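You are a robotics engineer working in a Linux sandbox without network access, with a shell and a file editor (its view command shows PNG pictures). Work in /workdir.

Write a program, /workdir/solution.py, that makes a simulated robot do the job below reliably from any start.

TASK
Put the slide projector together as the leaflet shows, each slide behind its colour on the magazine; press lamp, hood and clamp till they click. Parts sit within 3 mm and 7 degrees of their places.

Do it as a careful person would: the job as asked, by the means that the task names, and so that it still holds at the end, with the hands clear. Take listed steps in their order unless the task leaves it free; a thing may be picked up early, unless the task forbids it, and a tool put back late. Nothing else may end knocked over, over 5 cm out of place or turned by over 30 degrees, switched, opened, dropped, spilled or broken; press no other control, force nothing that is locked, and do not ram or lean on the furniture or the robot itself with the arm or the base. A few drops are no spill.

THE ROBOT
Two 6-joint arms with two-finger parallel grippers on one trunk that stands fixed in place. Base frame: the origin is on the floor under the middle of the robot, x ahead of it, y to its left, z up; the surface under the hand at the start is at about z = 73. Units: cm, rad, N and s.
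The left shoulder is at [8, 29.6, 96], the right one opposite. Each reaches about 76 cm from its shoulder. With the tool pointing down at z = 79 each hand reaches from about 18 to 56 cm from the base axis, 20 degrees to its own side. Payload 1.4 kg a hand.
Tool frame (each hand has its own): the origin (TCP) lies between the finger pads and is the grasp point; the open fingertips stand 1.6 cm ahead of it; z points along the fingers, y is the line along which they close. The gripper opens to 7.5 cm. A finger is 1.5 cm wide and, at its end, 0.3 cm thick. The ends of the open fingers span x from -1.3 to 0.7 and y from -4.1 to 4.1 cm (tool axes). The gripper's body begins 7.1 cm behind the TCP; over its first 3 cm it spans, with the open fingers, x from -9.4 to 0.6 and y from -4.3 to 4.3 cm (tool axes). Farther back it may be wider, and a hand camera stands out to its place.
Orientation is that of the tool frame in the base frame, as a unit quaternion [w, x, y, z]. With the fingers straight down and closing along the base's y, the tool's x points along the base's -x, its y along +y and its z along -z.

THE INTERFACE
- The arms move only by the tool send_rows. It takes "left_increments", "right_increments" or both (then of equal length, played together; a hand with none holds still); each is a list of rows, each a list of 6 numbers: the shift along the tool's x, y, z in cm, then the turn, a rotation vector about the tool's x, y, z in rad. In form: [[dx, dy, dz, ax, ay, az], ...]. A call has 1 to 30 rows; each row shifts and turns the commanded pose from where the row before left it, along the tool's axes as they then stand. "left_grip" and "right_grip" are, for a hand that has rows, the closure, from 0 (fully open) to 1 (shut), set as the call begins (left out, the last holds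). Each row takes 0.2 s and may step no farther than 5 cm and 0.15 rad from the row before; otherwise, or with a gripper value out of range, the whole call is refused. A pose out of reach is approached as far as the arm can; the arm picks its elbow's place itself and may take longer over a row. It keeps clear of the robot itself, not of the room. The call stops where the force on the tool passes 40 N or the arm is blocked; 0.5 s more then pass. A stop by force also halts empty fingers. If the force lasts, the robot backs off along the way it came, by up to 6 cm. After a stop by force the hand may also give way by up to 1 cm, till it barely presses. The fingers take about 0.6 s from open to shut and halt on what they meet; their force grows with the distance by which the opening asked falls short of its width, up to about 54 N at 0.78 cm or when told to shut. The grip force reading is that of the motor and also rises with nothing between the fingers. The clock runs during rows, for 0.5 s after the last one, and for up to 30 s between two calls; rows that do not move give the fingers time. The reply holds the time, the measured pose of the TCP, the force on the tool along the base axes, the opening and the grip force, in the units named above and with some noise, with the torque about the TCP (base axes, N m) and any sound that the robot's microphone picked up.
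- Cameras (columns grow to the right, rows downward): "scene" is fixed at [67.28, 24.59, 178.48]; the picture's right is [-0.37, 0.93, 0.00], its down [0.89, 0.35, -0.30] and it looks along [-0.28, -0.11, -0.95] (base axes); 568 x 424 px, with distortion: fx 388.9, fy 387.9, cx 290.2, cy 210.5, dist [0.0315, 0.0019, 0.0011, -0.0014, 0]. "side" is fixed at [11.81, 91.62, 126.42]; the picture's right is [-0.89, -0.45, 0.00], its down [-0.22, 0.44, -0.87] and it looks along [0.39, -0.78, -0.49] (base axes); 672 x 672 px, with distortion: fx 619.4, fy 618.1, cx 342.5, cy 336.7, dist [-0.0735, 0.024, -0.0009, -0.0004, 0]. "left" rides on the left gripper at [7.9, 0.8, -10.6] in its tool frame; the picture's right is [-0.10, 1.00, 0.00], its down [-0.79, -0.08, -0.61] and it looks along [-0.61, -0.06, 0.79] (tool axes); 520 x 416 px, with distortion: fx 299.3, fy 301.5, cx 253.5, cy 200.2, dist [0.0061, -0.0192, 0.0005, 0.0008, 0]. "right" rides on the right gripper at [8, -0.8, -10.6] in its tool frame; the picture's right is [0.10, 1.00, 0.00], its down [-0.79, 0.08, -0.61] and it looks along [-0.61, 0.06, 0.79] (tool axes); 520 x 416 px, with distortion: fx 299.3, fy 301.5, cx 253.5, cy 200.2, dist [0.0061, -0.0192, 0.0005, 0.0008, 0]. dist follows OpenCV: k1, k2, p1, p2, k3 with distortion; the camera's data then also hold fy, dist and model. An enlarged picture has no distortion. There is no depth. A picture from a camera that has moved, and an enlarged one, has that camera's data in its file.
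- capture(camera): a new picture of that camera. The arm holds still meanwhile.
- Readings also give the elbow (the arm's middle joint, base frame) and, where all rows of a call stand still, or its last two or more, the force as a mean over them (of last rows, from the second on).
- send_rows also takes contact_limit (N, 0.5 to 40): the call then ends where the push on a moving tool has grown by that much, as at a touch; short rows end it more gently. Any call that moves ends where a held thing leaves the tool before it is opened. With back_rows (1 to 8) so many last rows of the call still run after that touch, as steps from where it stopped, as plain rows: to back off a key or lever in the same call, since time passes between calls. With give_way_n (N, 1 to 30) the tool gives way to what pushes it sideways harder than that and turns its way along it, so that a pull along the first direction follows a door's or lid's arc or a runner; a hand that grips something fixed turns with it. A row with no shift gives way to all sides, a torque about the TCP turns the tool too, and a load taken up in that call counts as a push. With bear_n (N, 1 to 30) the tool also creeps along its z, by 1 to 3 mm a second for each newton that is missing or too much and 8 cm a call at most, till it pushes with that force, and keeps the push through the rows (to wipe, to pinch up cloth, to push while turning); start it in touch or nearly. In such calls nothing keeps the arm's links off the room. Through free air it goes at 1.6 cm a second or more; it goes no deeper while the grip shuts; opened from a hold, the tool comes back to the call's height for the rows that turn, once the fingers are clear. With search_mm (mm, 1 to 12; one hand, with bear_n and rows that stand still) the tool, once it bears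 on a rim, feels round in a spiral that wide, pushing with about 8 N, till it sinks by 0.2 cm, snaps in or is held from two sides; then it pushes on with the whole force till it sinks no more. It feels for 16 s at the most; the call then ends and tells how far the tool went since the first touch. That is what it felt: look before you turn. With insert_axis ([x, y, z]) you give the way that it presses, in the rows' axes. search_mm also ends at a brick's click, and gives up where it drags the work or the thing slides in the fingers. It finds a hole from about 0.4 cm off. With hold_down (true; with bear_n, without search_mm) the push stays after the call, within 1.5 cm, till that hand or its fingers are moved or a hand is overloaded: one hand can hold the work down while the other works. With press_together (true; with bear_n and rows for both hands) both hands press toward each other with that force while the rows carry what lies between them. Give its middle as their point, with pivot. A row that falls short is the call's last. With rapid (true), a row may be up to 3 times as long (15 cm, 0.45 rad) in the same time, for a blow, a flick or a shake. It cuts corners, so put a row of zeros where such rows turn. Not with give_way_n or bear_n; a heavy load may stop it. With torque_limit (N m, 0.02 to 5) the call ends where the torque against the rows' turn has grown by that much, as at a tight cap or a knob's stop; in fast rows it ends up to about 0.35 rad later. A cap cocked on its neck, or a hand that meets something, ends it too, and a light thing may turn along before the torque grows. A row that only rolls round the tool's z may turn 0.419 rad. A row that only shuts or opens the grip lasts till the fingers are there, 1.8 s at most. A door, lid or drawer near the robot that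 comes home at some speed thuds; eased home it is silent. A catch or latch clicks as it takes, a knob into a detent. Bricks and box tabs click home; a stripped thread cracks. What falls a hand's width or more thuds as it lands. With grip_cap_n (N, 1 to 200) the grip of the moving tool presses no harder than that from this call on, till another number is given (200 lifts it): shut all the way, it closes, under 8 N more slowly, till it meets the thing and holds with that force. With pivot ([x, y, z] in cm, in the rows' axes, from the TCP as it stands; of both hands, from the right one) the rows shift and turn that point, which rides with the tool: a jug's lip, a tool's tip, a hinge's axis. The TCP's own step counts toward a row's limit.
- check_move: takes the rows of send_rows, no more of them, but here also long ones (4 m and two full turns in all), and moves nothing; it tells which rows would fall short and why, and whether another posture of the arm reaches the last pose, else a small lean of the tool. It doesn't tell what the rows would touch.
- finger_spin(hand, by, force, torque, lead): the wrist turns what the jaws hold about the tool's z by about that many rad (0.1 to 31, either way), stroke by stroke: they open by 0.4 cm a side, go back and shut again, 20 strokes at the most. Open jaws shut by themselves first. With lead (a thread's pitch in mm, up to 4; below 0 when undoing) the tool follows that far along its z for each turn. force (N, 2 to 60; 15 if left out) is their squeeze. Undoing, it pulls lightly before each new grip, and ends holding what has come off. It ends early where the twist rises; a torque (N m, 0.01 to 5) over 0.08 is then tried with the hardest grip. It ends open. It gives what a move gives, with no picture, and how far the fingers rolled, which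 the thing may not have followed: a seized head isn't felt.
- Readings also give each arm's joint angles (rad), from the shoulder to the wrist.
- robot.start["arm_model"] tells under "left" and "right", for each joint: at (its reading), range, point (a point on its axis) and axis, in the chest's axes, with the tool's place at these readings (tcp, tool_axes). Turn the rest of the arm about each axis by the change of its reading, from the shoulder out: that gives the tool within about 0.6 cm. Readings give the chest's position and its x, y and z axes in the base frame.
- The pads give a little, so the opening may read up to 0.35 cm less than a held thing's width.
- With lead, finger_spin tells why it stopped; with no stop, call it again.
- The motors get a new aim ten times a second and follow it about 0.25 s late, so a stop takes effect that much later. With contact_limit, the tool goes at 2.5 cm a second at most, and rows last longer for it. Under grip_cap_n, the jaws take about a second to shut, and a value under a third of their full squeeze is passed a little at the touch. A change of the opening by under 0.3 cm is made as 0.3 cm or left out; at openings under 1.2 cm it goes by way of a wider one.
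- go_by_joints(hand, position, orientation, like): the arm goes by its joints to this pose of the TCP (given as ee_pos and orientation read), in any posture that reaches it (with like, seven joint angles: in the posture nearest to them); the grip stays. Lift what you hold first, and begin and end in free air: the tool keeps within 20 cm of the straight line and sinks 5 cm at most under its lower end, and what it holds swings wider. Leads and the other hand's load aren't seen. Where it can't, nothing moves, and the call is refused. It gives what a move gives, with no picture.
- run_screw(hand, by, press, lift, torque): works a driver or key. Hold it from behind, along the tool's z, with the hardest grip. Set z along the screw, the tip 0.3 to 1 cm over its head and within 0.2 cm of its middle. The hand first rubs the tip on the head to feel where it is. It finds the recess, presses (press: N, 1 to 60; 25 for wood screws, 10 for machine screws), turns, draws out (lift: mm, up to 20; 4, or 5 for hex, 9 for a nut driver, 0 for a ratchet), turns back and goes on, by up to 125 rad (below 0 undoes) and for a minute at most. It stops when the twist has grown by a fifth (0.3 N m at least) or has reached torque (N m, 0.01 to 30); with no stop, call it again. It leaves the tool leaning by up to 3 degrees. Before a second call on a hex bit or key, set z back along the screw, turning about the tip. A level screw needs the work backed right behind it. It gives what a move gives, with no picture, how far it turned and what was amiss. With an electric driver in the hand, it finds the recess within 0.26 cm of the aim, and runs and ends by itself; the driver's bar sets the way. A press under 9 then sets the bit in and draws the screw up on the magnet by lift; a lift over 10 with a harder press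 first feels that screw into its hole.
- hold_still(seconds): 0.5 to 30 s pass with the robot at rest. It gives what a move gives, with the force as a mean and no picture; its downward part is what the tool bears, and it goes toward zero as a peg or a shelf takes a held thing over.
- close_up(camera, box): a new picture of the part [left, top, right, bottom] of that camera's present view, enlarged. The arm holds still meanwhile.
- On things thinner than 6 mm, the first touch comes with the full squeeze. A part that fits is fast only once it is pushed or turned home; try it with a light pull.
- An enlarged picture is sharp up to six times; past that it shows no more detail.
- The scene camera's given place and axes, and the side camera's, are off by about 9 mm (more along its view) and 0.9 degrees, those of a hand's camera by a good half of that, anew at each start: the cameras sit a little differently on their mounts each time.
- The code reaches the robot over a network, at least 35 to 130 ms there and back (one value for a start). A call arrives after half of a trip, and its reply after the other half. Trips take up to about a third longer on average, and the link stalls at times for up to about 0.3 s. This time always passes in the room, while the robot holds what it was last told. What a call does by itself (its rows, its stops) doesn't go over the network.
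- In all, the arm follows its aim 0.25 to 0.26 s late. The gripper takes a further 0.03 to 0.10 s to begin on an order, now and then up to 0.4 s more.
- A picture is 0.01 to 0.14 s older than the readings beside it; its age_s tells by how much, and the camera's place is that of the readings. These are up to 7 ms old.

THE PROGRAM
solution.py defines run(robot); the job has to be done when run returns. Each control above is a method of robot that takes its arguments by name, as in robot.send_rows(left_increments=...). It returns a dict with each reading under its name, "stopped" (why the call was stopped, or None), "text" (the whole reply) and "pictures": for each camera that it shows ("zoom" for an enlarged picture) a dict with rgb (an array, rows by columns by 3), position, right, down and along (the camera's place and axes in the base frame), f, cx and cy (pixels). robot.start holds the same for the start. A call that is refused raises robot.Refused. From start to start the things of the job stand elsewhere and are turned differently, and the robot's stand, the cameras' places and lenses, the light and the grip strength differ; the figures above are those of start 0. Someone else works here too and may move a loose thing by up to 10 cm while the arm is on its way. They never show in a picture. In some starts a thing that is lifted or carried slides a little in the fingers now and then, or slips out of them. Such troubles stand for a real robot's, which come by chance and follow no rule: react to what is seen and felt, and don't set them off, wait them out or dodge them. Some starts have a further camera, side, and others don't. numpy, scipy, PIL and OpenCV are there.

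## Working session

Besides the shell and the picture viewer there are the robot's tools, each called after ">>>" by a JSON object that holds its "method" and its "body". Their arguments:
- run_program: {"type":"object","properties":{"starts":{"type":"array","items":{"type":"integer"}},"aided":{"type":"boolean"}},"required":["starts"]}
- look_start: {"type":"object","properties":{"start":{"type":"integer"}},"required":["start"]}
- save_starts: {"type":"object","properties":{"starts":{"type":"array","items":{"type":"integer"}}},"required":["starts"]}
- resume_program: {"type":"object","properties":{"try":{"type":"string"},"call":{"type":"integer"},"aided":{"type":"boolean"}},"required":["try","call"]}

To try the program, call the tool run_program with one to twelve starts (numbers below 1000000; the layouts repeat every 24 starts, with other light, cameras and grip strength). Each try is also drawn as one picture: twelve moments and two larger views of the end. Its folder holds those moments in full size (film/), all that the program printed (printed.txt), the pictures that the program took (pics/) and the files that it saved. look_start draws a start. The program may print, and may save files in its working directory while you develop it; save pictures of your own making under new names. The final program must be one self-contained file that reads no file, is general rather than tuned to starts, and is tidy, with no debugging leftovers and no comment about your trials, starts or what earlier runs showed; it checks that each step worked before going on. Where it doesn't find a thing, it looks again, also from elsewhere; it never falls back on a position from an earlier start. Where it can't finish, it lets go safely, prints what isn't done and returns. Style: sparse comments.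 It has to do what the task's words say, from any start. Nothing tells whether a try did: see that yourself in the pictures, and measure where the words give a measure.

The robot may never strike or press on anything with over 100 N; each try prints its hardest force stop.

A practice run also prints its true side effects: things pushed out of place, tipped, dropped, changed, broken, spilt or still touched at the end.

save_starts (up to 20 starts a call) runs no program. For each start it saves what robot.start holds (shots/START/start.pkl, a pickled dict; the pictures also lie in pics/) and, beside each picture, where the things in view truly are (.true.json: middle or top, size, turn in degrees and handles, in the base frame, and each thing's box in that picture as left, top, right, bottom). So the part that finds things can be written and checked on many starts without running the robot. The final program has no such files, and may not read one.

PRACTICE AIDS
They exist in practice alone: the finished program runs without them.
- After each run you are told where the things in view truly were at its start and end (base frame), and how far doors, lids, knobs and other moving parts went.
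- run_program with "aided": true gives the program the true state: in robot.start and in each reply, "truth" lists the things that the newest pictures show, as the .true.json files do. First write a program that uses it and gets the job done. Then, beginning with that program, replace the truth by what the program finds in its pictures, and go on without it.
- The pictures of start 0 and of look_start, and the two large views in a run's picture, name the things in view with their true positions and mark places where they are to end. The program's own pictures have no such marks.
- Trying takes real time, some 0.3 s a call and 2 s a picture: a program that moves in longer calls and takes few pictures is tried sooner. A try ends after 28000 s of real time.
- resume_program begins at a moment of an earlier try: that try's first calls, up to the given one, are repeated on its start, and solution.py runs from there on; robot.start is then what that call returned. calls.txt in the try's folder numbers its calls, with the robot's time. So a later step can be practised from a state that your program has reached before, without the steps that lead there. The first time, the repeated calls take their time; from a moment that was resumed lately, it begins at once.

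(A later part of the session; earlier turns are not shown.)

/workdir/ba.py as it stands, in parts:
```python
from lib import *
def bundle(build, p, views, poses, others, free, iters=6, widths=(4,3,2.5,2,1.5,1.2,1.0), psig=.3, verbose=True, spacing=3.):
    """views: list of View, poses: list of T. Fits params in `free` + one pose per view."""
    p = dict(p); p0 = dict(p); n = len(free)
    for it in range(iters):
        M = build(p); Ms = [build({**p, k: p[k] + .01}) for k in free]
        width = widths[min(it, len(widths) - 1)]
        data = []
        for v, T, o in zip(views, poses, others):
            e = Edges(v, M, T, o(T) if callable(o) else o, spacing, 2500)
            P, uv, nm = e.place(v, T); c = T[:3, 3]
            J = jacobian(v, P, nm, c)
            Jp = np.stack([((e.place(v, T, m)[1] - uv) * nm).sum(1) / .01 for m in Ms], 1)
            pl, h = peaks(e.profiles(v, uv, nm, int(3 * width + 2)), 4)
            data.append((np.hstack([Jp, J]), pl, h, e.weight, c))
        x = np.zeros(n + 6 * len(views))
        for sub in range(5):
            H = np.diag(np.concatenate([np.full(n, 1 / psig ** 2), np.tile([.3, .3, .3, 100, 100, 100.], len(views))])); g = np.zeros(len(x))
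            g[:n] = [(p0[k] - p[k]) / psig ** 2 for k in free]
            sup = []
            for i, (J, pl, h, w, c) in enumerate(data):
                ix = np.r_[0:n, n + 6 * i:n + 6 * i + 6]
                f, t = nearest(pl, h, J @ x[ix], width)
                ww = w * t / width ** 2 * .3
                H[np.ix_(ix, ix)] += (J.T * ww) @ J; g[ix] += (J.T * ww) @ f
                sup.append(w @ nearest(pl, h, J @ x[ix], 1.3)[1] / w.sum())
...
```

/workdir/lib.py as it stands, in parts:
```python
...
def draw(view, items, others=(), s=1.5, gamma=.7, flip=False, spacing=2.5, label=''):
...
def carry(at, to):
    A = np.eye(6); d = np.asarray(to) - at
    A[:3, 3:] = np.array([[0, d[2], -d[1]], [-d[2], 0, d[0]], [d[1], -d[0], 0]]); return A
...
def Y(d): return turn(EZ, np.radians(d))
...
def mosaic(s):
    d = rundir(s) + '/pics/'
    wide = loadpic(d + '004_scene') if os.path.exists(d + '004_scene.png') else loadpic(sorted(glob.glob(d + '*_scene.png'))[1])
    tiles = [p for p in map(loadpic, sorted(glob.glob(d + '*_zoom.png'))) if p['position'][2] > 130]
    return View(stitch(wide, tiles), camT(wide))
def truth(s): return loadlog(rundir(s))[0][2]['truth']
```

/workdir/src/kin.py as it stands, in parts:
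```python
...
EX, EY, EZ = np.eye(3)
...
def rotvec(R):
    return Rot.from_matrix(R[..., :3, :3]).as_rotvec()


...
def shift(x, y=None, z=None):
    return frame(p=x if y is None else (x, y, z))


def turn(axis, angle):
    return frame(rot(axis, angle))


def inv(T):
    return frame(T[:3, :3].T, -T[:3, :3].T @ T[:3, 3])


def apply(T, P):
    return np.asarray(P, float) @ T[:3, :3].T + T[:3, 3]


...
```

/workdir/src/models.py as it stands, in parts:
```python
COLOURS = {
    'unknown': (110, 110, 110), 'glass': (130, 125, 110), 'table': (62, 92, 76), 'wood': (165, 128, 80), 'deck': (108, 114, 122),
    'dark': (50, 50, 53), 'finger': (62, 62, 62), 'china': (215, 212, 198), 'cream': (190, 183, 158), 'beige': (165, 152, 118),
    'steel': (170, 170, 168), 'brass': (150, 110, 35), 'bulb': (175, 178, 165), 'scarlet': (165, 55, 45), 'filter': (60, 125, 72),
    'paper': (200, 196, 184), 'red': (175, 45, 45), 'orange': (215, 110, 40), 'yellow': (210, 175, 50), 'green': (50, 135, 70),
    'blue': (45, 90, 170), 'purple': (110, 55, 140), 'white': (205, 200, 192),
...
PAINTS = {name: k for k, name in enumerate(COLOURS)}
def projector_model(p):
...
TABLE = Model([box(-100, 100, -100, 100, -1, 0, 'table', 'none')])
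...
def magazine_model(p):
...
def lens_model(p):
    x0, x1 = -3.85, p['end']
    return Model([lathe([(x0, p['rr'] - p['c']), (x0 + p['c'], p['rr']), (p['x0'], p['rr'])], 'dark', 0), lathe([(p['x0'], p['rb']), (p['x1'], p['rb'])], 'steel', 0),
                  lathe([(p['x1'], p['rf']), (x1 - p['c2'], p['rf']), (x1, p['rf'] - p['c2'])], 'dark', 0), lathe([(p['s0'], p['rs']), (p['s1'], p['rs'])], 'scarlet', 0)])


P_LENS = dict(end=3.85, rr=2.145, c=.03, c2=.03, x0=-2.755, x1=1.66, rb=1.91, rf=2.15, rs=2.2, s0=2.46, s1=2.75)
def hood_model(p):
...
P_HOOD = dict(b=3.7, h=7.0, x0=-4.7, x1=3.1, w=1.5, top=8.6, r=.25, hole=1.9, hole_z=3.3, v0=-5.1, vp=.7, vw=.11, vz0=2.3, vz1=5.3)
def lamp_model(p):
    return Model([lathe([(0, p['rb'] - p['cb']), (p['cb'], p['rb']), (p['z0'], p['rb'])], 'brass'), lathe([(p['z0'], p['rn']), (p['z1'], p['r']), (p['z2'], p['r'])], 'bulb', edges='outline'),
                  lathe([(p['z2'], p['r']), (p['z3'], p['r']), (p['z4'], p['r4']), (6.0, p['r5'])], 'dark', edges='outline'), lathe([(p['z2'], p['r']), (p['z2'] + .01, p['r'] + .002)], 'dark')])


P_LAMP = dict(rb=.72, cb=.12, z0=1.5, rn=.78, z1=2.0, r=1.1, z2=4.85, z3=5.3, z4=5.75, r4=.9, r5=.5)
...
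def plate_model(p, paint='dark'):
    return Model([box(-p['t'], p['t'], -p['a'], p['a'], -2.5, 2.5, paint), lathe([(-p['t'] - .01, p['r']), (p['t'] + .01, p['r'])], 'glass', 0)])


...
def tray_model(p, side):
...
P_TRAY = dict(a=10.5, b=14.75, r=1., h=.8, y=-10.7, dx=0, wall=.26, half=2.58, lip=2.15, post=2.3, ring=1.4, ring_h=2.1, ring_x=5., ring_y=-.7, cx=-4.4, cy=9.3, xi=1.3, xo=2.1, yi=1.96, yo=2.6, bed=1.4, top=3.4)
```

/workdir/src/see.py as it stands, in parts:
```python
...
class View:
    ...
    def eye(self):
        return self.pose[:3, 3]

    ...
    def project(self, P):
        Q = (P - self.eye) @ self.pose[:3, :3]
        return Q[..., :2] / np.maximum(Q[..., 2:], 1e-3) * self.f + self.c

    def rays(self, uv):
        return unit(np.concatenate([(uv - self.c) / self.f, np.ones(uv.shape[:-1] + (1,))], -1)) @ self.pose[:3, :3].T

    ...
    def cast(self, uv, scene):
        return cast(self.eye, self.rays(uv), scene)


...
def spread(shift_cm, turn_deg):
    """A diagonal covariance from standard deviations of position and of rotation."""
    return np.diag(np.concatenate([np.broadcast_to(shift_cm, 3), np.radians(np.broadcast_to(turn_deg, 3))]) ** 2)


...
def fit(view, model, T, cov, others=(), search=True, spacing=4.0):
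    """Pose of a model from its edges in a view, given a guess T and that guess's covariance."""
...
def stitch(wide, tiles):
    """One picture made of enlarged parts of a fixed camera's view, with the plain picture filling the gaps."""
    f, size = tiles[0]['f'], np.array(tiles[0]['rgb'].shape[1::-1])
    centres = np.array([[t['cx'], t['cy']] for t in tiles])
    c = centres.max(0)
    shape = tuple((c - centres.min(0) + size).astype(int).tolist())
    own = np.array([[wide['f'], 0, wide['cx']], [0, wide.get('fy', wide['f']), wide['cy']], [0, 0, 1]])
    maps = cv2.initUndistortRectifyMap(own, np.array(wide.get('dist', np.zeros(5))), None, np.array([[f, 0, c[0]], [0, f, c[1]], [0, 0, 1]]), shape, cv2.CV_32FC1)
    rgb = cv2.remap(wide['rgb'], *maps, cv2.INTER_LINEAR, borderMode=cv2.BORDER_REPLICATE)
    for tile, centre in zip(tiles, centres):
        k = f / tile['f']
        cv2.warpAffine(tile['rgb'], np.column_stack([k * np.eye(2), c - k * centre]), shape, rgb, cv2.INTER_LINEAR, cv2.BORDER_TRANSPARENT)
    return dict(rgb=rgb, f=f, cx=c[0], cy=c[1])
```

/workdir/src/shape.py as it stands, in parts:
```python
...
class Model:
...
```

View /workdir/v/a.png

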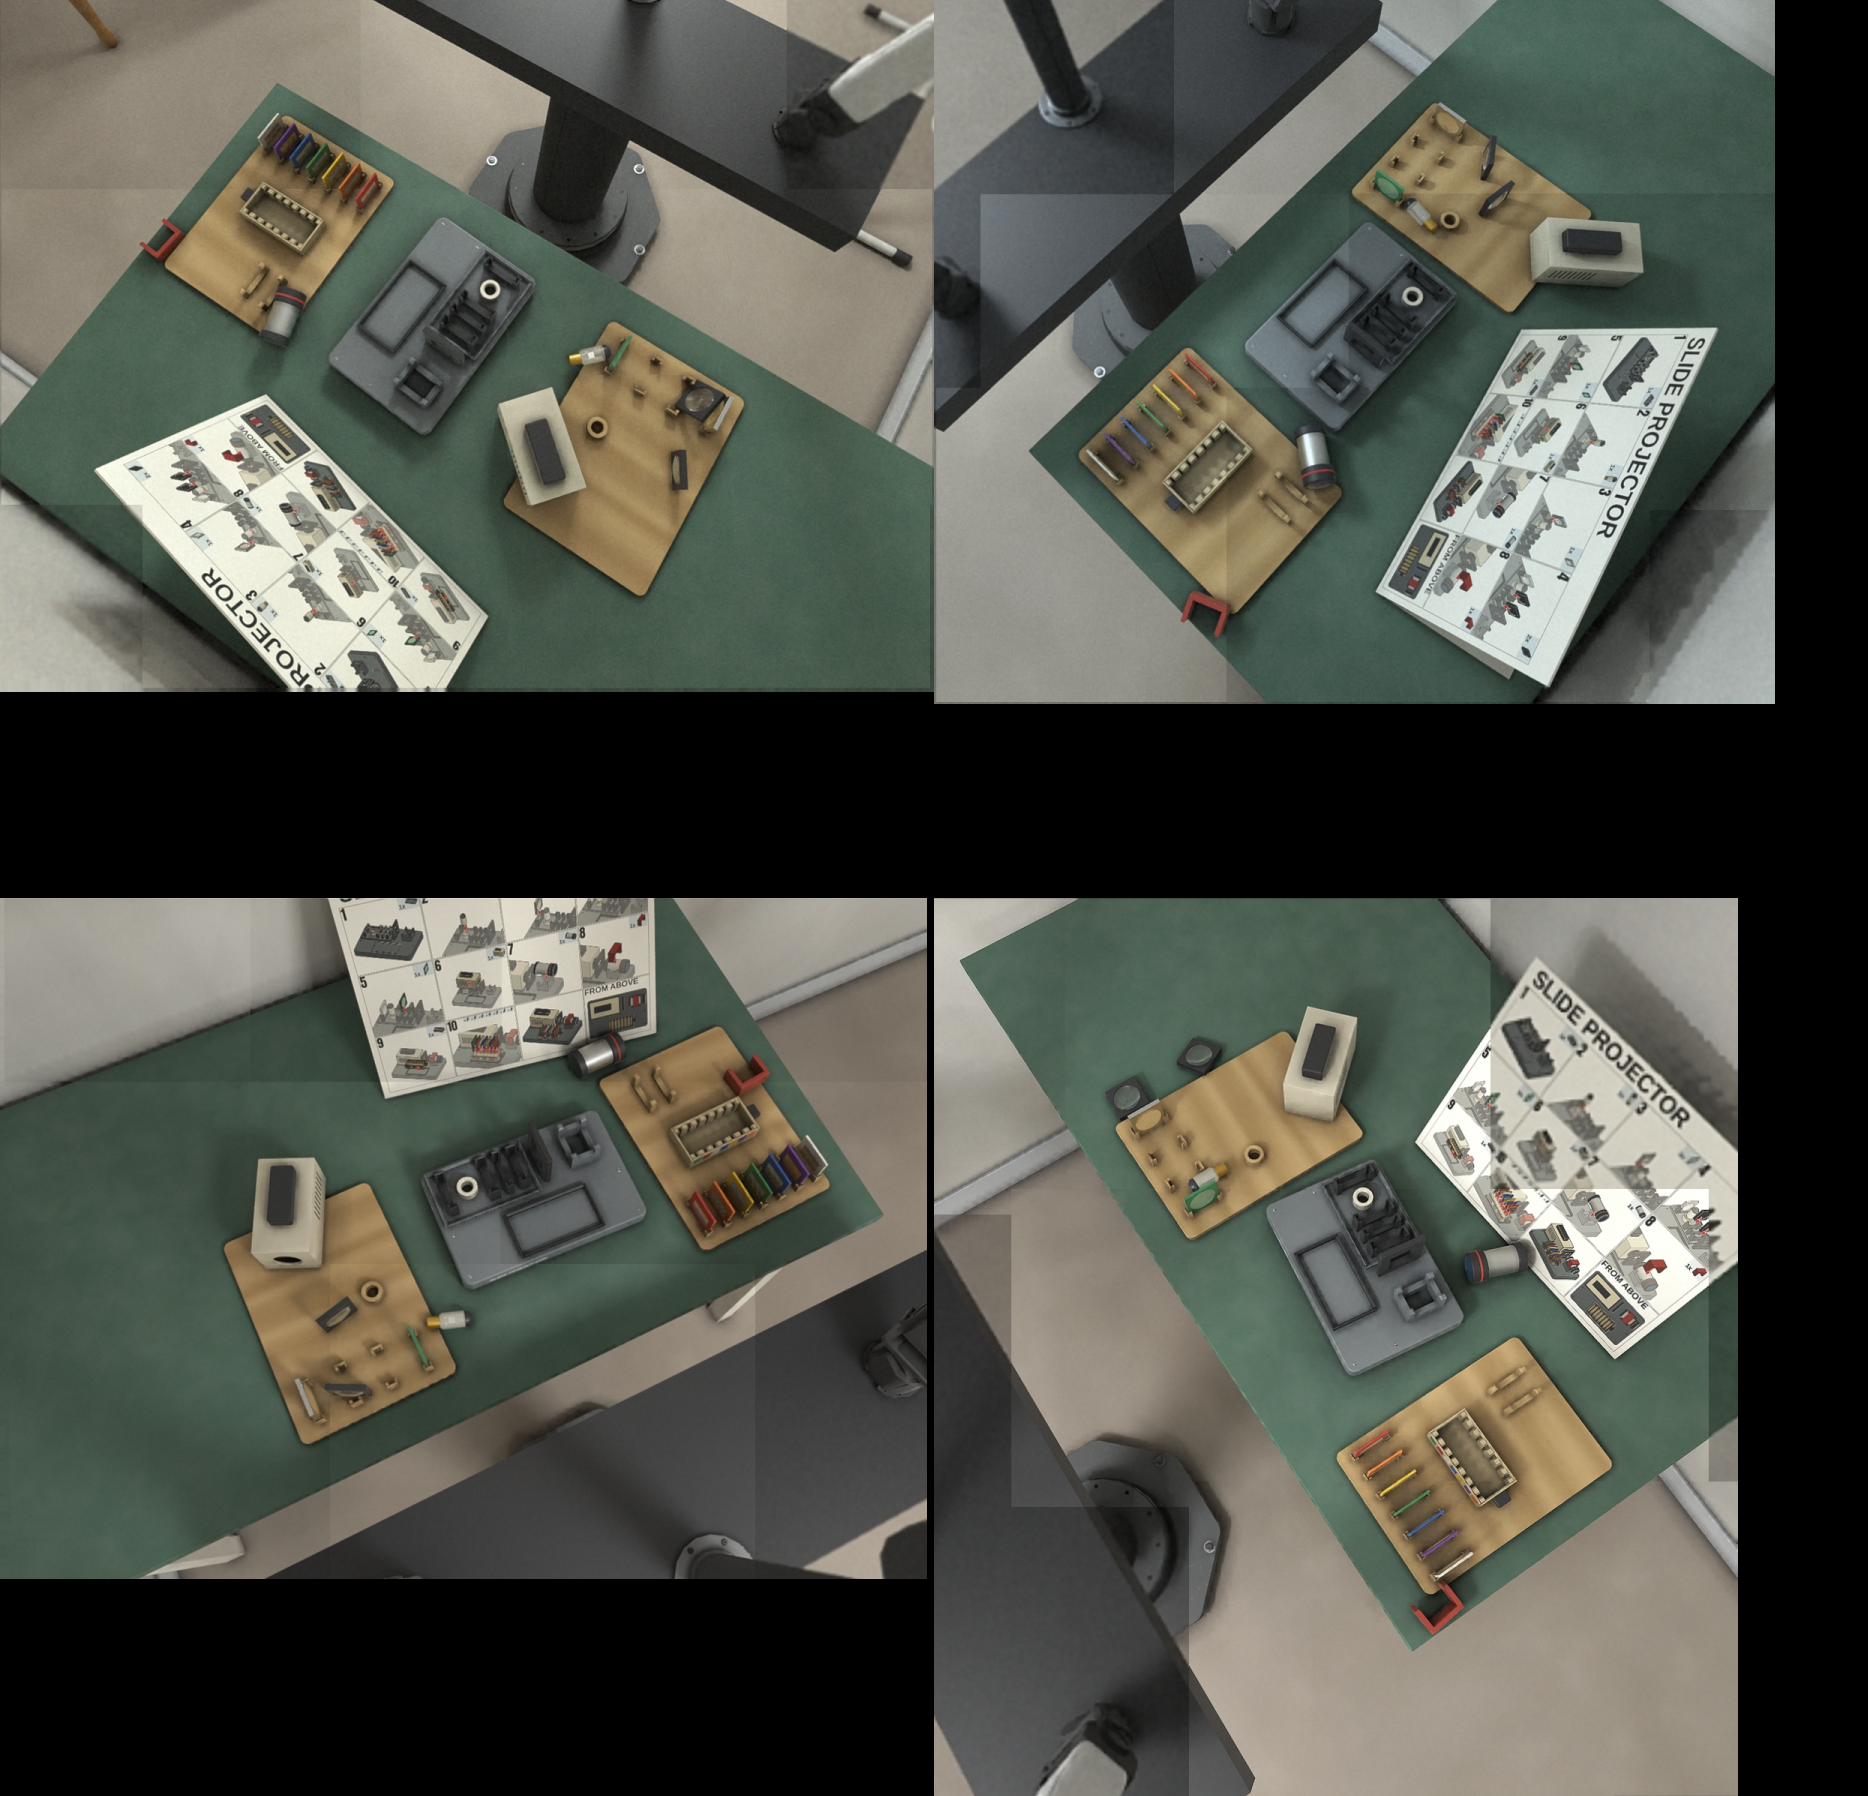

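```bash
cd /workdir && python - <<'E'
s=open('src/see.py').read()
i=s.index("    for tile, centre in zip(tiles, centres):")
s=s[:i]+'''    plain = rgb.copy()
    for tile, centre in zip(tiles, centres):
        k = f / tile['f']
        A = np.column_stack([k * np.eye(2), c - k * centre])
        same = cv2.warpAffine(plain, A, tuple(size.tolist()), flags=cv2.WARP_INVERSE_MAP, borderMode=cv2.BORDER_REPLICATE)
        gain = np.median((same[::4, ::4] + 0.5) / (tile['rgb'][::4, ::4] + 0.5), axis=(0, 1))
        cv2.warpAffine(np.clip(tile['rgb'] * gain, 0, 255).astype(np.uint8), A, shape, rgb, cv2.INTER_LINEAR, cv2.BORDER_TRANSPARENT)
    return dict(rgb=rgb, f=f, cx=c[0], cy=c[1])
'''
open('src/see.py','w').write(s)
s=open('src/models.py').read()
import re
s=re.sub(r"P_HOOD = .*","P_HOOD = dict(b=3.7, h=6.72, x0=-4.78, x1=2.98, w=1.454, top=8.45, r=.17, hole=1.9, hole_z=3.3, v0=-5.1, vp=.705, vw=.114, vz0=2.27, vz1=5.2)",s)
s=re.sub(r"P_LAMP = .*","P_LAMP = dict(rb=.76, cb=.08, z0=1.62, rn=.79, z1=2.03, r=1.1, z2=4.94, z3=5.25, z4=5.68, r4=.88, r5=.55)",s)
open('src/models.py','w').write(s)
E
cat > m_tray.py <<'E'
from ba import *
def plate(t,paint): return Model([box(-t,t,-2.5,2.5,-2.5,2.5,paint)])
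def Ttr(t): return shift(t['centre'])@Y(t['yaw'])
D={'left':[],'right':[]}
for s in range(24):
    v=mosaic(s); tr={t['name']:t for t in truth(s)}
    if 'heat filter' not in tr or 'red slide' not in tr or 'white slide' not in tr or 'lamp mirror' not in tr: continue
    a,b=np.array(tr['lamp mirror']['centre']),np.array(tr['heat filter']['centre'])
    TL=shift(*((a+b)/2)[:2],73)@Y(np.degrees(np.arctan2(*(b-a)[1::-1])))@shift(0,10.7,0)
    a,b=np.array(tr['red slide']['centre']),np.array(tr['white slide']['centre'])
    TR=shift(*((a+b)/2)[:2],73)@Y(np.degrees(np.arctan2(*(b-a)[1::-1])))@shift(0,10.7,0)
    for side,T in (('left',TL),('right',TR)): D[side].append((v,T))
ims=[]
for side in D:
    p=dict(P_TRAY); build=lambda p:tray_model(p,side); M=build(p)
    def oth(T):
        o=[(TABLE,T)]
        if side=='right': o+=[(plate(.15,c),T@shift(3*k-9,p['y'],3.3)) for k,c in enumerate('red orange yellow green blue purple white'.split())]
        else: o+=[(plate(.3,'steel'),T@shift(-7.5,p['y'],3.3)),(plate(.2,'filter'),T@shift(7.5,p['y'],3.3))]
        return o
    views=[v for v,T in D[side]]
    rs=[fit(v,M,T,spread([1.5,1.5,.5],1),oth(T)) for v,T in D[side]]; poses=[r.pose for r in rs]; print([round(float(r.support),2) for r in rs])
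    free=['a','b','r','y','post']+(['ring','ring_h','ring_x','ring_y','dx'] if side=='left' else ['cx','cy','xi','xo','yi','yo','bed','top'])
    for rep in range(2):
        p,poses=bundle(build,p,views,poses,[oth]*len(views),free,iters=5,widths=(3,2.5,2,1.5),verbose=False,spacing=2)
    M=build(p)
    for i in (1,6,9):
        v=views[i]; im=draw(v,[(M,poses[i])],oth(poses[i]),s=2,gamma=.9); c=(v.project(poses[i][:3,3])*2).astype(int); ims.append(im[max(c[1]-350,0):c[1]+350,max(c[0]-330,0):c[0]+330])
cv2.imwrite('v/a.png',tile(ims,3))
E
time python m_tray.py
```

```text
[0.73, 0.59, 0.45, 0.55, 0.6, 0.58, 0.6, 0.63, 0.61, 0.42, 0.65, 0.65, 0.69, 0.57, 0.65, 0.54, 0.56, 0.65, 0.63, 0.65, 0.51, 0.63, 0.53, 0.51]
a=10.808?, b=15.107?, r=1.046?, y=-10.578?, post=2.178?, ring=1.467?, ring_h=2.044?, ring_x=4.995?, ring_y=-0.463?, dx=0.016
a=10.846?, b=15.162?, r=1.053?, y=-10.619?, post=2.197?, ring=1.469?, ring_h=2.036?, ring_x=5.014?, ring_y=-0.465?, dx=0.024
[0.6, 0.55, 0.47, 0.74, 0.67, 0.66, 0.54, 0.55, 0.58, 0.36, 0.65, 0.68, 0.67, 0.76, 0.64, 0.68, 0.74, 0.71, 0.58, 0.56, 0.7, 0.49, 0.73, 0.42]
a=10.675, b=14.951?, r=1.045?, y=-10.391?, post=2.042?, cx=-4.544?, cy=9.507?, xi=1.260?, xo=2.116?, yi=1.941?, yo=2.685?, bed=1.462?, top=3.249?
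a=10.658, b=14.920?, r=1.045?, y=-10.416?, post=2.019?, cx=-4.535?, cy=9.481?, xi=1.260?, xo=2.106?, yi=1.956?, yo=2.681?, bed=1.456?, top=3.209?
real	0m17.752s
user	0m17.218s
sys	0m0.787s
```

View /workdir/v/a.png

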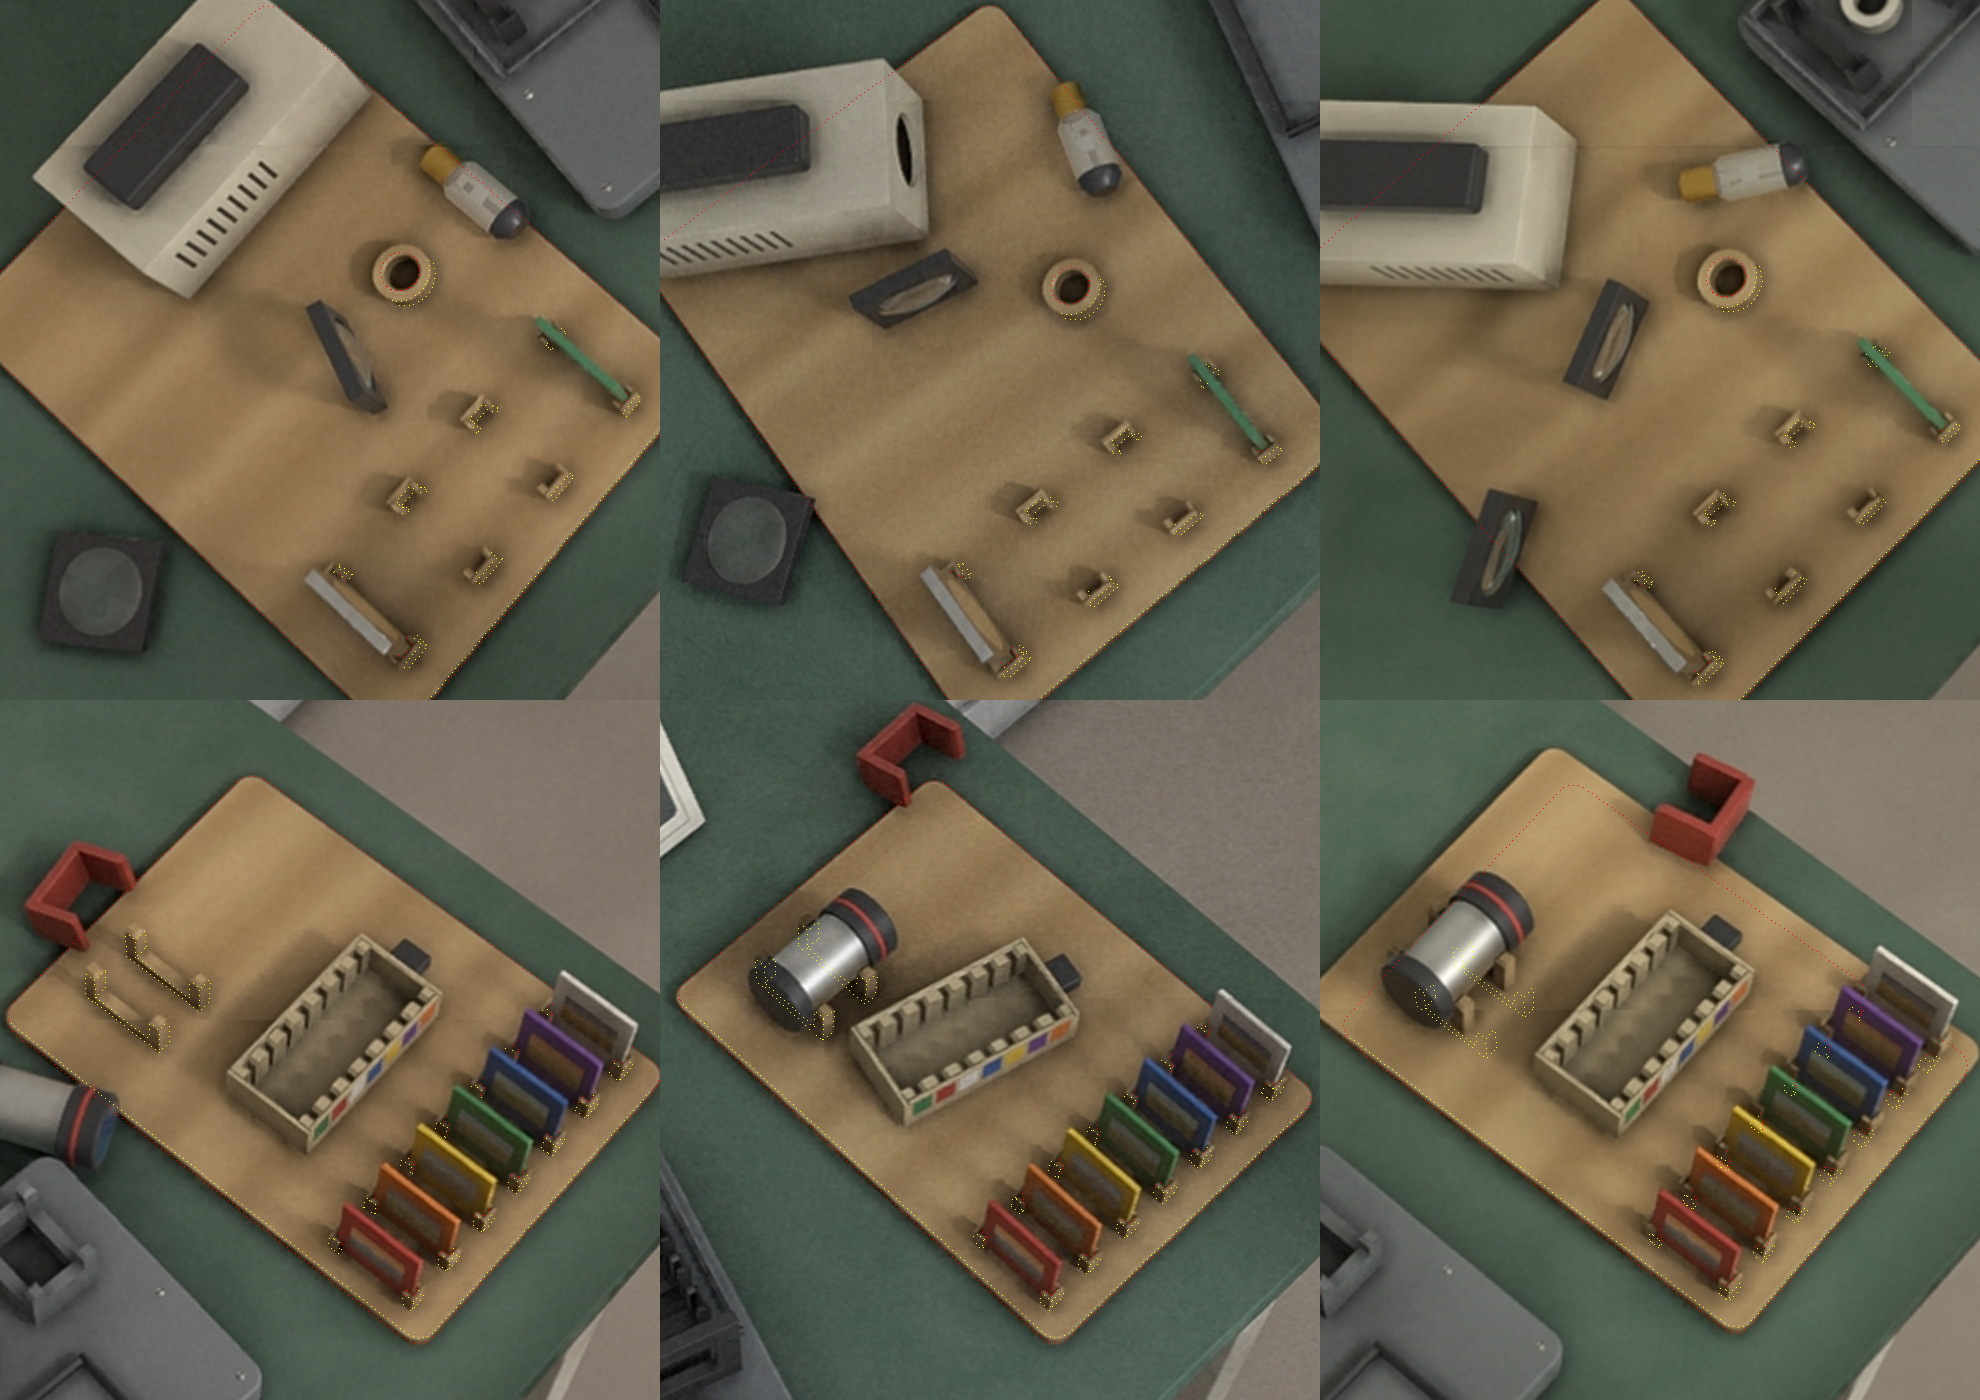

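```bash
cd /workdir && sed -i 's/spacing=3\.):/spacing=3., damp=(.3, .3, .3, 100, 100, 100.)):/; s/np.tile(\[.3, .3, .3, 100, 100, 100.\]/np.tile(damp/' ba.py && cat > m_tray.py <<'E'
from ba import *
import copy
def plate(t,paint): return Model([box(-t,t,-2.5,2.5,-2.5,2.5,paint)])
def Ttr(t): return shift(t['centre'])@Y(t['yaw'])
def placed(m,T):
    out=[]
    for s in m.solids:
        s=copy.copy(s); R=T[:3,:3]
        s.points,s.a,s.b=apply(T,s.points),apply(T,s.a),apply(T,s.b); s.normals,s.n1,s.n2=s.normals@R.T,s.n1@R.T,s.n2@R.T; s.offsets=s.offsets+s.normals@T[:3,3]; out.append(s)
    return out
PM,MM=projector_model(P_PROJ),magazine_model(P_MAG)
def known(s):
    o=[]
    for t in truth(s):
        n=t['name']
        if n=='slide projector': o.append((PM,Ttr(t)@shift(0,0,-4.8)))
        if n=='slide magazine': o.append((MM,Ttr(t)@shift(-.76,0,-1.3)))
        if n.endswith(' slide'): o.append((plate(.15,n.split()[0]),Ttr(t)))
        if n=='heat filter': o.append((plate(.2,'filter'),Ttr(t)))
        if n=='lamp mirror': o.append((plate(.3,'steel'),Ttr(t)))
        if n=='condenser' and t['tilt']<2: o.append((plate_model(dict(t=.4,a=2.5,r=1.9)),Ttr(t)))
    return o
if __name__=='__main__':
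  D={'left':[],'right':[]}; cams={}
  for s in range(24):
    v=mosaic(s); tr={t['name']:t for t in truth(s)}
    O=shift(50,0,73); M=Model(sum((placed(m,inv(O)@T) for m,T in known(s)),[]))
    A=carry(v.eye,O[:3,3]); r=fit(v,M,O,A@spread(1,.9)@A.T,[(Model([box(-100,100,-100,100,-1,0,'table','none')]),O)],spacing=3)
    new=O@inv(r.pose)@v.pose; print(s,round(r.support,2),(inv(v.pose)@new)[:3,3],np.degrees(rotvec(inv(v.pose)@new)))
    v.pose=cams[s]=new
    a,b=np.array(tr['lamp mirror']['centre']),np.array(tr['heat filter']['centre'])
    TL=shift(*((a+b)/2)[:2],73)@Y(np.degrees(np.arctan2(*(b-a)[1::-1])))@shift(0,10.5,0)
    a,b=np.array(tr['red slide']['centre']),np.array(tr['white slide']['centre'])
    TR=shift(*((a+b)/2)[:2],73)@Y(np.degrees(np.arctan2(*(b-a)[1::-1])))@shift(0,10.5,0)
    for side,T in (('left',TL),('right',TR)): D[side].append((v,T))
  pickle.dump((cams,{k:[T for v,T in D[k]] for k in D}),open('cams.pkl','wb'))
  for side in D:
    p=dict(P_TRAY,a=10.75,b=15,y=-10.5,post=2.1,ring_y=-.5,cx=-4.5,cy=9.5); build=lambda p:tray_model(p,side); M=build(p)
    def oth(T):
        o=[(TABLE,T)]
        if side=='right': o+=[(plate(.15,c),T@shift(3*k-9,p['y'],3.3)) for k,c in enumerate('red orange yellow green blue purple white'.split())]
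        else: o+=[(plate(.3,'steel'),T@shift(-7.5,p['y'],3.3)),(plate(.2,'filter'),T@shift(7.5,p['y'],3.3))]
        return o
    views=[v for v,T in D[side]]; poses=[T for v,T in D[side]]
    free=['a','b','r','y','post']+(['ring','ring_h','ring_x','ring_y','dx'] if side=='left' else ['cx','cy','xi','xo','yi','yo','bed','top'])
    for rep in range(2):
        p,poses=bundle(build,p,views,poses,[oth]*len(views),free,iters=5,widths=(3,2.5,2,1.5),verbose=False,spacing=2,damp=(100,100,1e8,1e10,1e10,1e4))
    print(np.mean([(inv(T)@P)[:3,3] for (v,T),P in zip(D[side],poses)],0))
E
time python m_tray.py
```

```text
0 0.5 [-0.046  0.031 -0.723] [-0.255 -0.187 -0.009]
1 0.47 [-0.04  -0.405 -0.289] [ 0.07  -0.544  0.036]
2 0.49 [0.093 0.029 1.908] [-0.171 -0.281  0.008]
3 0.54 [-0.3   -0.151 -0.969] [-0.168  0.105  0.02 ]
4 0.5 [-0.275 -0.072 -0.597] [-0.156 -0.426  0.483]
5 0.51 [-0.266 -0.076 -0.136] [ 0.113 -0.5    1.15 ]
6 0.52 [-0.003 -0.088  0.102] [ 0.118 -0.208  0.099]
7 0.53 [ 0.572  0.52  -0.044] [-0.075  0.569 -0.371]
8 0.48 [-0.065  0.249  0.042] [-0.13   0.696  0.174]
9 0.48 [-0.345  0.582  0.983] [-1.11  -0.605  0.78 ]
10 0.51 [-0.095 -0.469 -0.095] [0.52  0.301 0.012]
11 0.53 [-0.149  0.102 -2.541] [-0.762 -0.049  0.026]
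12 0.51 [-0.065  0.427  0.445] [-0.734  0.576 -0.467]
13 0.5 [-0.591  0.136 -2.117] [ 0.109 -0.47  -0.496]
14 0.48 [-0.139 -0.331 -1.478] [ 0.446 -0.769 -0.605]
15 0.51 [-0.417  0.122 -0.299] [ 0.199 -0.202  0.181]
16 0.5 [-0.306  0.128 -1.014] [-0.437 -0.124  0.415]
17 0.52 [ 0.135 -0.138 -1.085] [-0.069  0.744 -0.205]
18 0.53 [-0.11  -0.017 -1.115] [0.237 0.213 0.438]
19 0.49 [ 0.331  0.073 -0.491] [ 0.119 -0.524  0.151]
20 0.49 [0.054 0.333 0.234] [-0.569  0.375  0.086]
21 0.47 [ 0.35  -0.408  0.084] [0.56  1.506 0.037]
22 0.56 [0.062 0.112 0.402] [-0.19   0.381  0.394]
23 0.5 [ 0.105 -0.316  1.614] [ 0.511 -0.103  0.07 ]
a=10.753, b=15.020, r=1.044?, y=-10.526, post=2.162?, ring=1.462?, ring_h=2.110?, ring_x=4.970?, ring_y=-0.467, dx=0.017
a=10.753, b=15.020, r=1.045?, y=-10.527, post=2.172?, ring=1.461?, ring_h=2.117?, ring_x=4.972?, ring_y=-0.466, dx=0.019
[-0.013 -0.026  0.   ]
a=10.722, b=15.012, r=1.054?, y=-10.490, post=2.054?, cx=-4.546?, cy=9.524?, xi=1.280?, xo=2.104?, yi=1.954?, yo=2.704?, bed=1.523?, top=3.312?
a=10.722, b=15.012, r=1.056?, y=-10.490, post=2.055?, cx=-4.550?, cy=9.517?, xi=1.280?, xo=2.098?, yi=1.962?, yo=2.703?, bed=1.546?, top=3.303?
[ 0.02  -0.014 -0.   ]
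real	0m14.032s
user	0m19.501s
sys	0m0.375s
```

```bash
cd /workdir && sed -i 's/^P_TRAY = .*/P_TRAY = dict(a=10.74, b=15.0, r=1., h=.8, y=-10.5, dx=0, wall=.26, half=2.58, lip=2.15, post=2.15, ring=1.45, ring_h=2.1, ring_x=5., ring_y=-.5, cx=-4.55, cy=9.52, xi=1.28, xo=2.1, yi=1.96, yo=2.7, bed=1.4, top=3.3)/' src/models.py && cat > col.py <<'E'
from m_tray import *
cams,TT=pickle.load(open('cams.pkl','rb'))
HM,LM,LP=hood_model(P_HOOD),lens_model(P_LENS),lamp_model(P_LAMP)
names=list(COLOURS); S={}
for s in range(24):
    v=mosaic(s); v.pose=cams[s]; o=known(s)+[(tray_model(P_TRAY,k),TT[k][s]) for k in TT]+[(TABLE,shift(50,0,73))]
    for t in truth(s):
        n=t['name']
        if n=='lamp hood' and t['tilt']<2: o.append((HM,Ttr(t)@shift(0,0,-4.3)))
        if n=='projection lens' and t['tilt']<3: o.append((LM,Ttr(t)))
        if n=='projector lamp' and t['tilt']==90:
            fs=[fit(v,LP,shift(t['centre'])@Y(a)@turn(EY,np.pi/2)@shift(0,0,-3),spread(.3,[3,3,12]),o) for a in range(0,360,30)]
            o.append((LP,max(fs,key=lambda f:f.support).pose))
    g=np.mgrid[0:v.size[0]:2,0:v.size[1]:2].reshape(2,-1).T.astype(float)
    reach,which,solid,paint,nm=v.cast(g,o); P=v.eye+v.rays(g)*reach[:,None]
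    pm=paint.reshape(len(range(0,v.size[0],2)),-1).astype(np.uint8); inner=(cv2.erode(pm,np.ones((3,3)))==cv2.dilate(pm,np.ones((3,3)))).ravel()
    c=np.log(cv2.GaussianBlur(v.rgb.astype(np.float32),(0,0),.7)[g[:,1].astype(int),g[:,0].astype(int)]+10)
    c0=np.array(truth(s)[0]['centre']); near=(paint==PAINTS['table'])&(np.abs(P[:,0]-c0[0])<14)&(np.abs(P[:,1]-c0[1]-4)<42)
    tb=np.median(c[near],0); print(s,np.exp(tb).round()-10,end='; ')
    for k,n in enumerate(names):
        for face,m in (('top',nm[:,2]>.7),('side',nm[:,2]<=.7)):
            mm=(paint==k)&m&(inner|(n in names[-7:]+['filter','steel','scarlet']))&(near if n=='table' else which>=0)
            if mm.sum()>3: S.setdefault((n,face),[]).append((c[mm]-tb)[np.random.default_rng(0).integers(0,mm.sum(),200)])
print()
for k,x in S.items():
    x=np.concatenate(x); f=np.column_stack([x.mean(1),x[:,0]-x[:,1],x[:,2]-x[:,1]]); m=np.median(f,0); sd=(np.percentile(f,84,axis=0)-np.percentile(f,16,axis=0))/2
    print(k,(np.exp(np.median(x,0))*np.array([72,102,86])-10).round(),m.round(2),sd.round(2))
E
python col.py
```

```text
0 [51. 66. 58.]; 1 [55. 67. 57.]; 2 [68. 83. 72.]; 3 [51. 66. 56.]; 4 [62. 78. 67.]; 5 [61. 71. 58.]; 6 [57. 72. 62.]; 7 [63. 79. 66.]; 8 [63. 79. 67.]; 9 [58. 72. 59.]; 10 [75. 92. 79.]; 11 [74. 91. 76.]; 12 [70. 88. 74.]; 13 [68. 82. 69.]; 14 [63. 79. 67.]; 15 [47. 63. 56.]; 16 [59. 72. 61.]; 17 [65. 82. 72.]; 18 [55. 66. 55.]; 19 [66. 78. 64.]; 20 [61. 76. 66.]; 21 [57. 72. 63.]; 22 [56. 70. 60.]; 23 [66. 81. 69.]; 
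('glass', 'top') [33. 32. 23.] [-0.83  0.26 -0.01] [0.4  0.11 0.15]
('glass', 'side') [ 96. 100.  76.] [ 0.15  0.31 -0.07] [0.15 0.07 0.05]
('table', 'top') [62. 93. 77.] [0.01 0.   0.  ] [0.14 0.02 0.01]
('wood', 'top') [133. 129.  86.] [ 0.37  0.38 -0.2 ] [0.17 0.02 0.02]
('wood', 'side') [88. 84. 54.] [-0.02  0.39 -0.21] [0.36 0.02 0.04]
('deck', 'top') [ 87. 107. 103.] [0.24 0.16 0.14] [0.26 0.01 0.01]
('deck', 'side') [64. 79. 76.] [-0.04  0.16  0.14] [0.32 0.01 0.01]
('dark', 'top') [46. 56. 52.] [-0.33  0.2   0.12] [0.12 0.01 0.01]
('dark', 'side') [43. 51. 47.] [-0.42  0.2   0.12] [0.19 0.04 0.05]
('cream', 'top') [150. 169. 143.] [0.65 0.23 0.01] [0.15 0.01 0.01]
('cream', 'side') [138. 155. 127.] [ 0.55  0.24 -0.02] [0.19 0.02 0.02]
('beige', 'top') [ 96. 101.  74.] [ 0.15  0.3  -0.1 ] [0.31 0.01 0.02]
('beige', 'side') [94. 97. 70.] [ 0.11  0.31 -0.12] [0.33 0.02 0.04]
('steel', 'top') [135. 156. 142.] [0.58 0.21 0.08] [0.16 0.02 0.03]
('steel', 'side') [111. 113.  77.] [ 0.25  0.37 -0.21] [0.19 0.07 0.13]
('brass', 'top') [132. 122.  51.] [ 0.2   0.42 -0.61] [0.1  0.02 0.03]
('bulb', 'top') [142. 163. 142.] [0.61 0.22 0.05] [0.08 0.02 0.02]
('bulb', 'side') [136. 152. 130.] [0.55 0.23 0.03] [0.08 0.03 0.02]
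('scarlet', 'top') [121.  76.  67.] [0.11 0.78 0.07] [0.18 0.06 0.02]
('scarlet', 'side') [104.  69.  59.] [0.   0.76 0.05] [0.18 0.11 0.05]
('filter', 'top') [ 74. 123.  83.] [ 0.17 -0.15 -0.19] [0.09 0.12 0.02]
('filter', 'side') [ 78. 113.  76.] [ 0.13  0.04 -0.19] [0.19 0.12 0.05]
('red', 'top') [140.  77.  63.] [ 0.13  0.89 -0.01] [0.09 0.09 0.04]
('red', 'side') [101.  70.  52.] [-0.04  0.65 -0.1 ] [0.25 0.19 0.05]
('orange', 'top') [168. 122.  67.] [ 0.36  0.65 -0.37] [0.11 0.04 0.05]
('orange', 'side') [94. 74. 43.] [-0.11  0.59 -0.3 ] [0.29 0.12 0.09]
('yellow', 'top') [172. 172.  73.] [ 0.49  0.35 -0.63] [0.12 0.02 0.06]
('yellow', 'side') [94. 87. 44.] [-0.06  0.4  -0.46] [0.31 0.05 0.23]
('green', 'top') [ 72. 121.  77.] [ 0.13 -0.13 -0.24] [0.11 0.08 0.03]
('green', 'side') [61. 77. 49.] [-0.18  0.15 -0.24] [0.3  0.16 0.07]
('blue', 'top') [ 61.  92. 125.] [ 0.15 -0.01  0.47] [0.11 0.07 0.06]
('blue', 'side') [55. 65. 63.] [-0.18  0.22  0.15] [0.28 0.11 0.22]
('purple', 'top') [ 91.  78. 115.] [0.19 0.48 0.54] [0.11 0.03 0.09]
('purple', 'side') [65. 58. 56.] [-0.21  0.43  0.15] [0.29 0.06 0.29]
('white', 'top') [172. 197. 176.] [0.8  0.22 0.06] [0.15 0.03 0.02]
('white', 'side') [84. 87. 67.] [ 0.04  0.32 -0.03] [0.33 0.05 0.09]
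('china', 'top') [177. 203. 179.] [0.83 0.22 0.05] [0.09 0.01 0.01]
('china', 'side') [114. 130. 116.] [0.41 0.22 0.05] [0.21 0.01 0.01]
('brass', 'side') [112. 104.  42.] [ 0.05  0.42 -0.62] [0.12 0.03 0.05]
```

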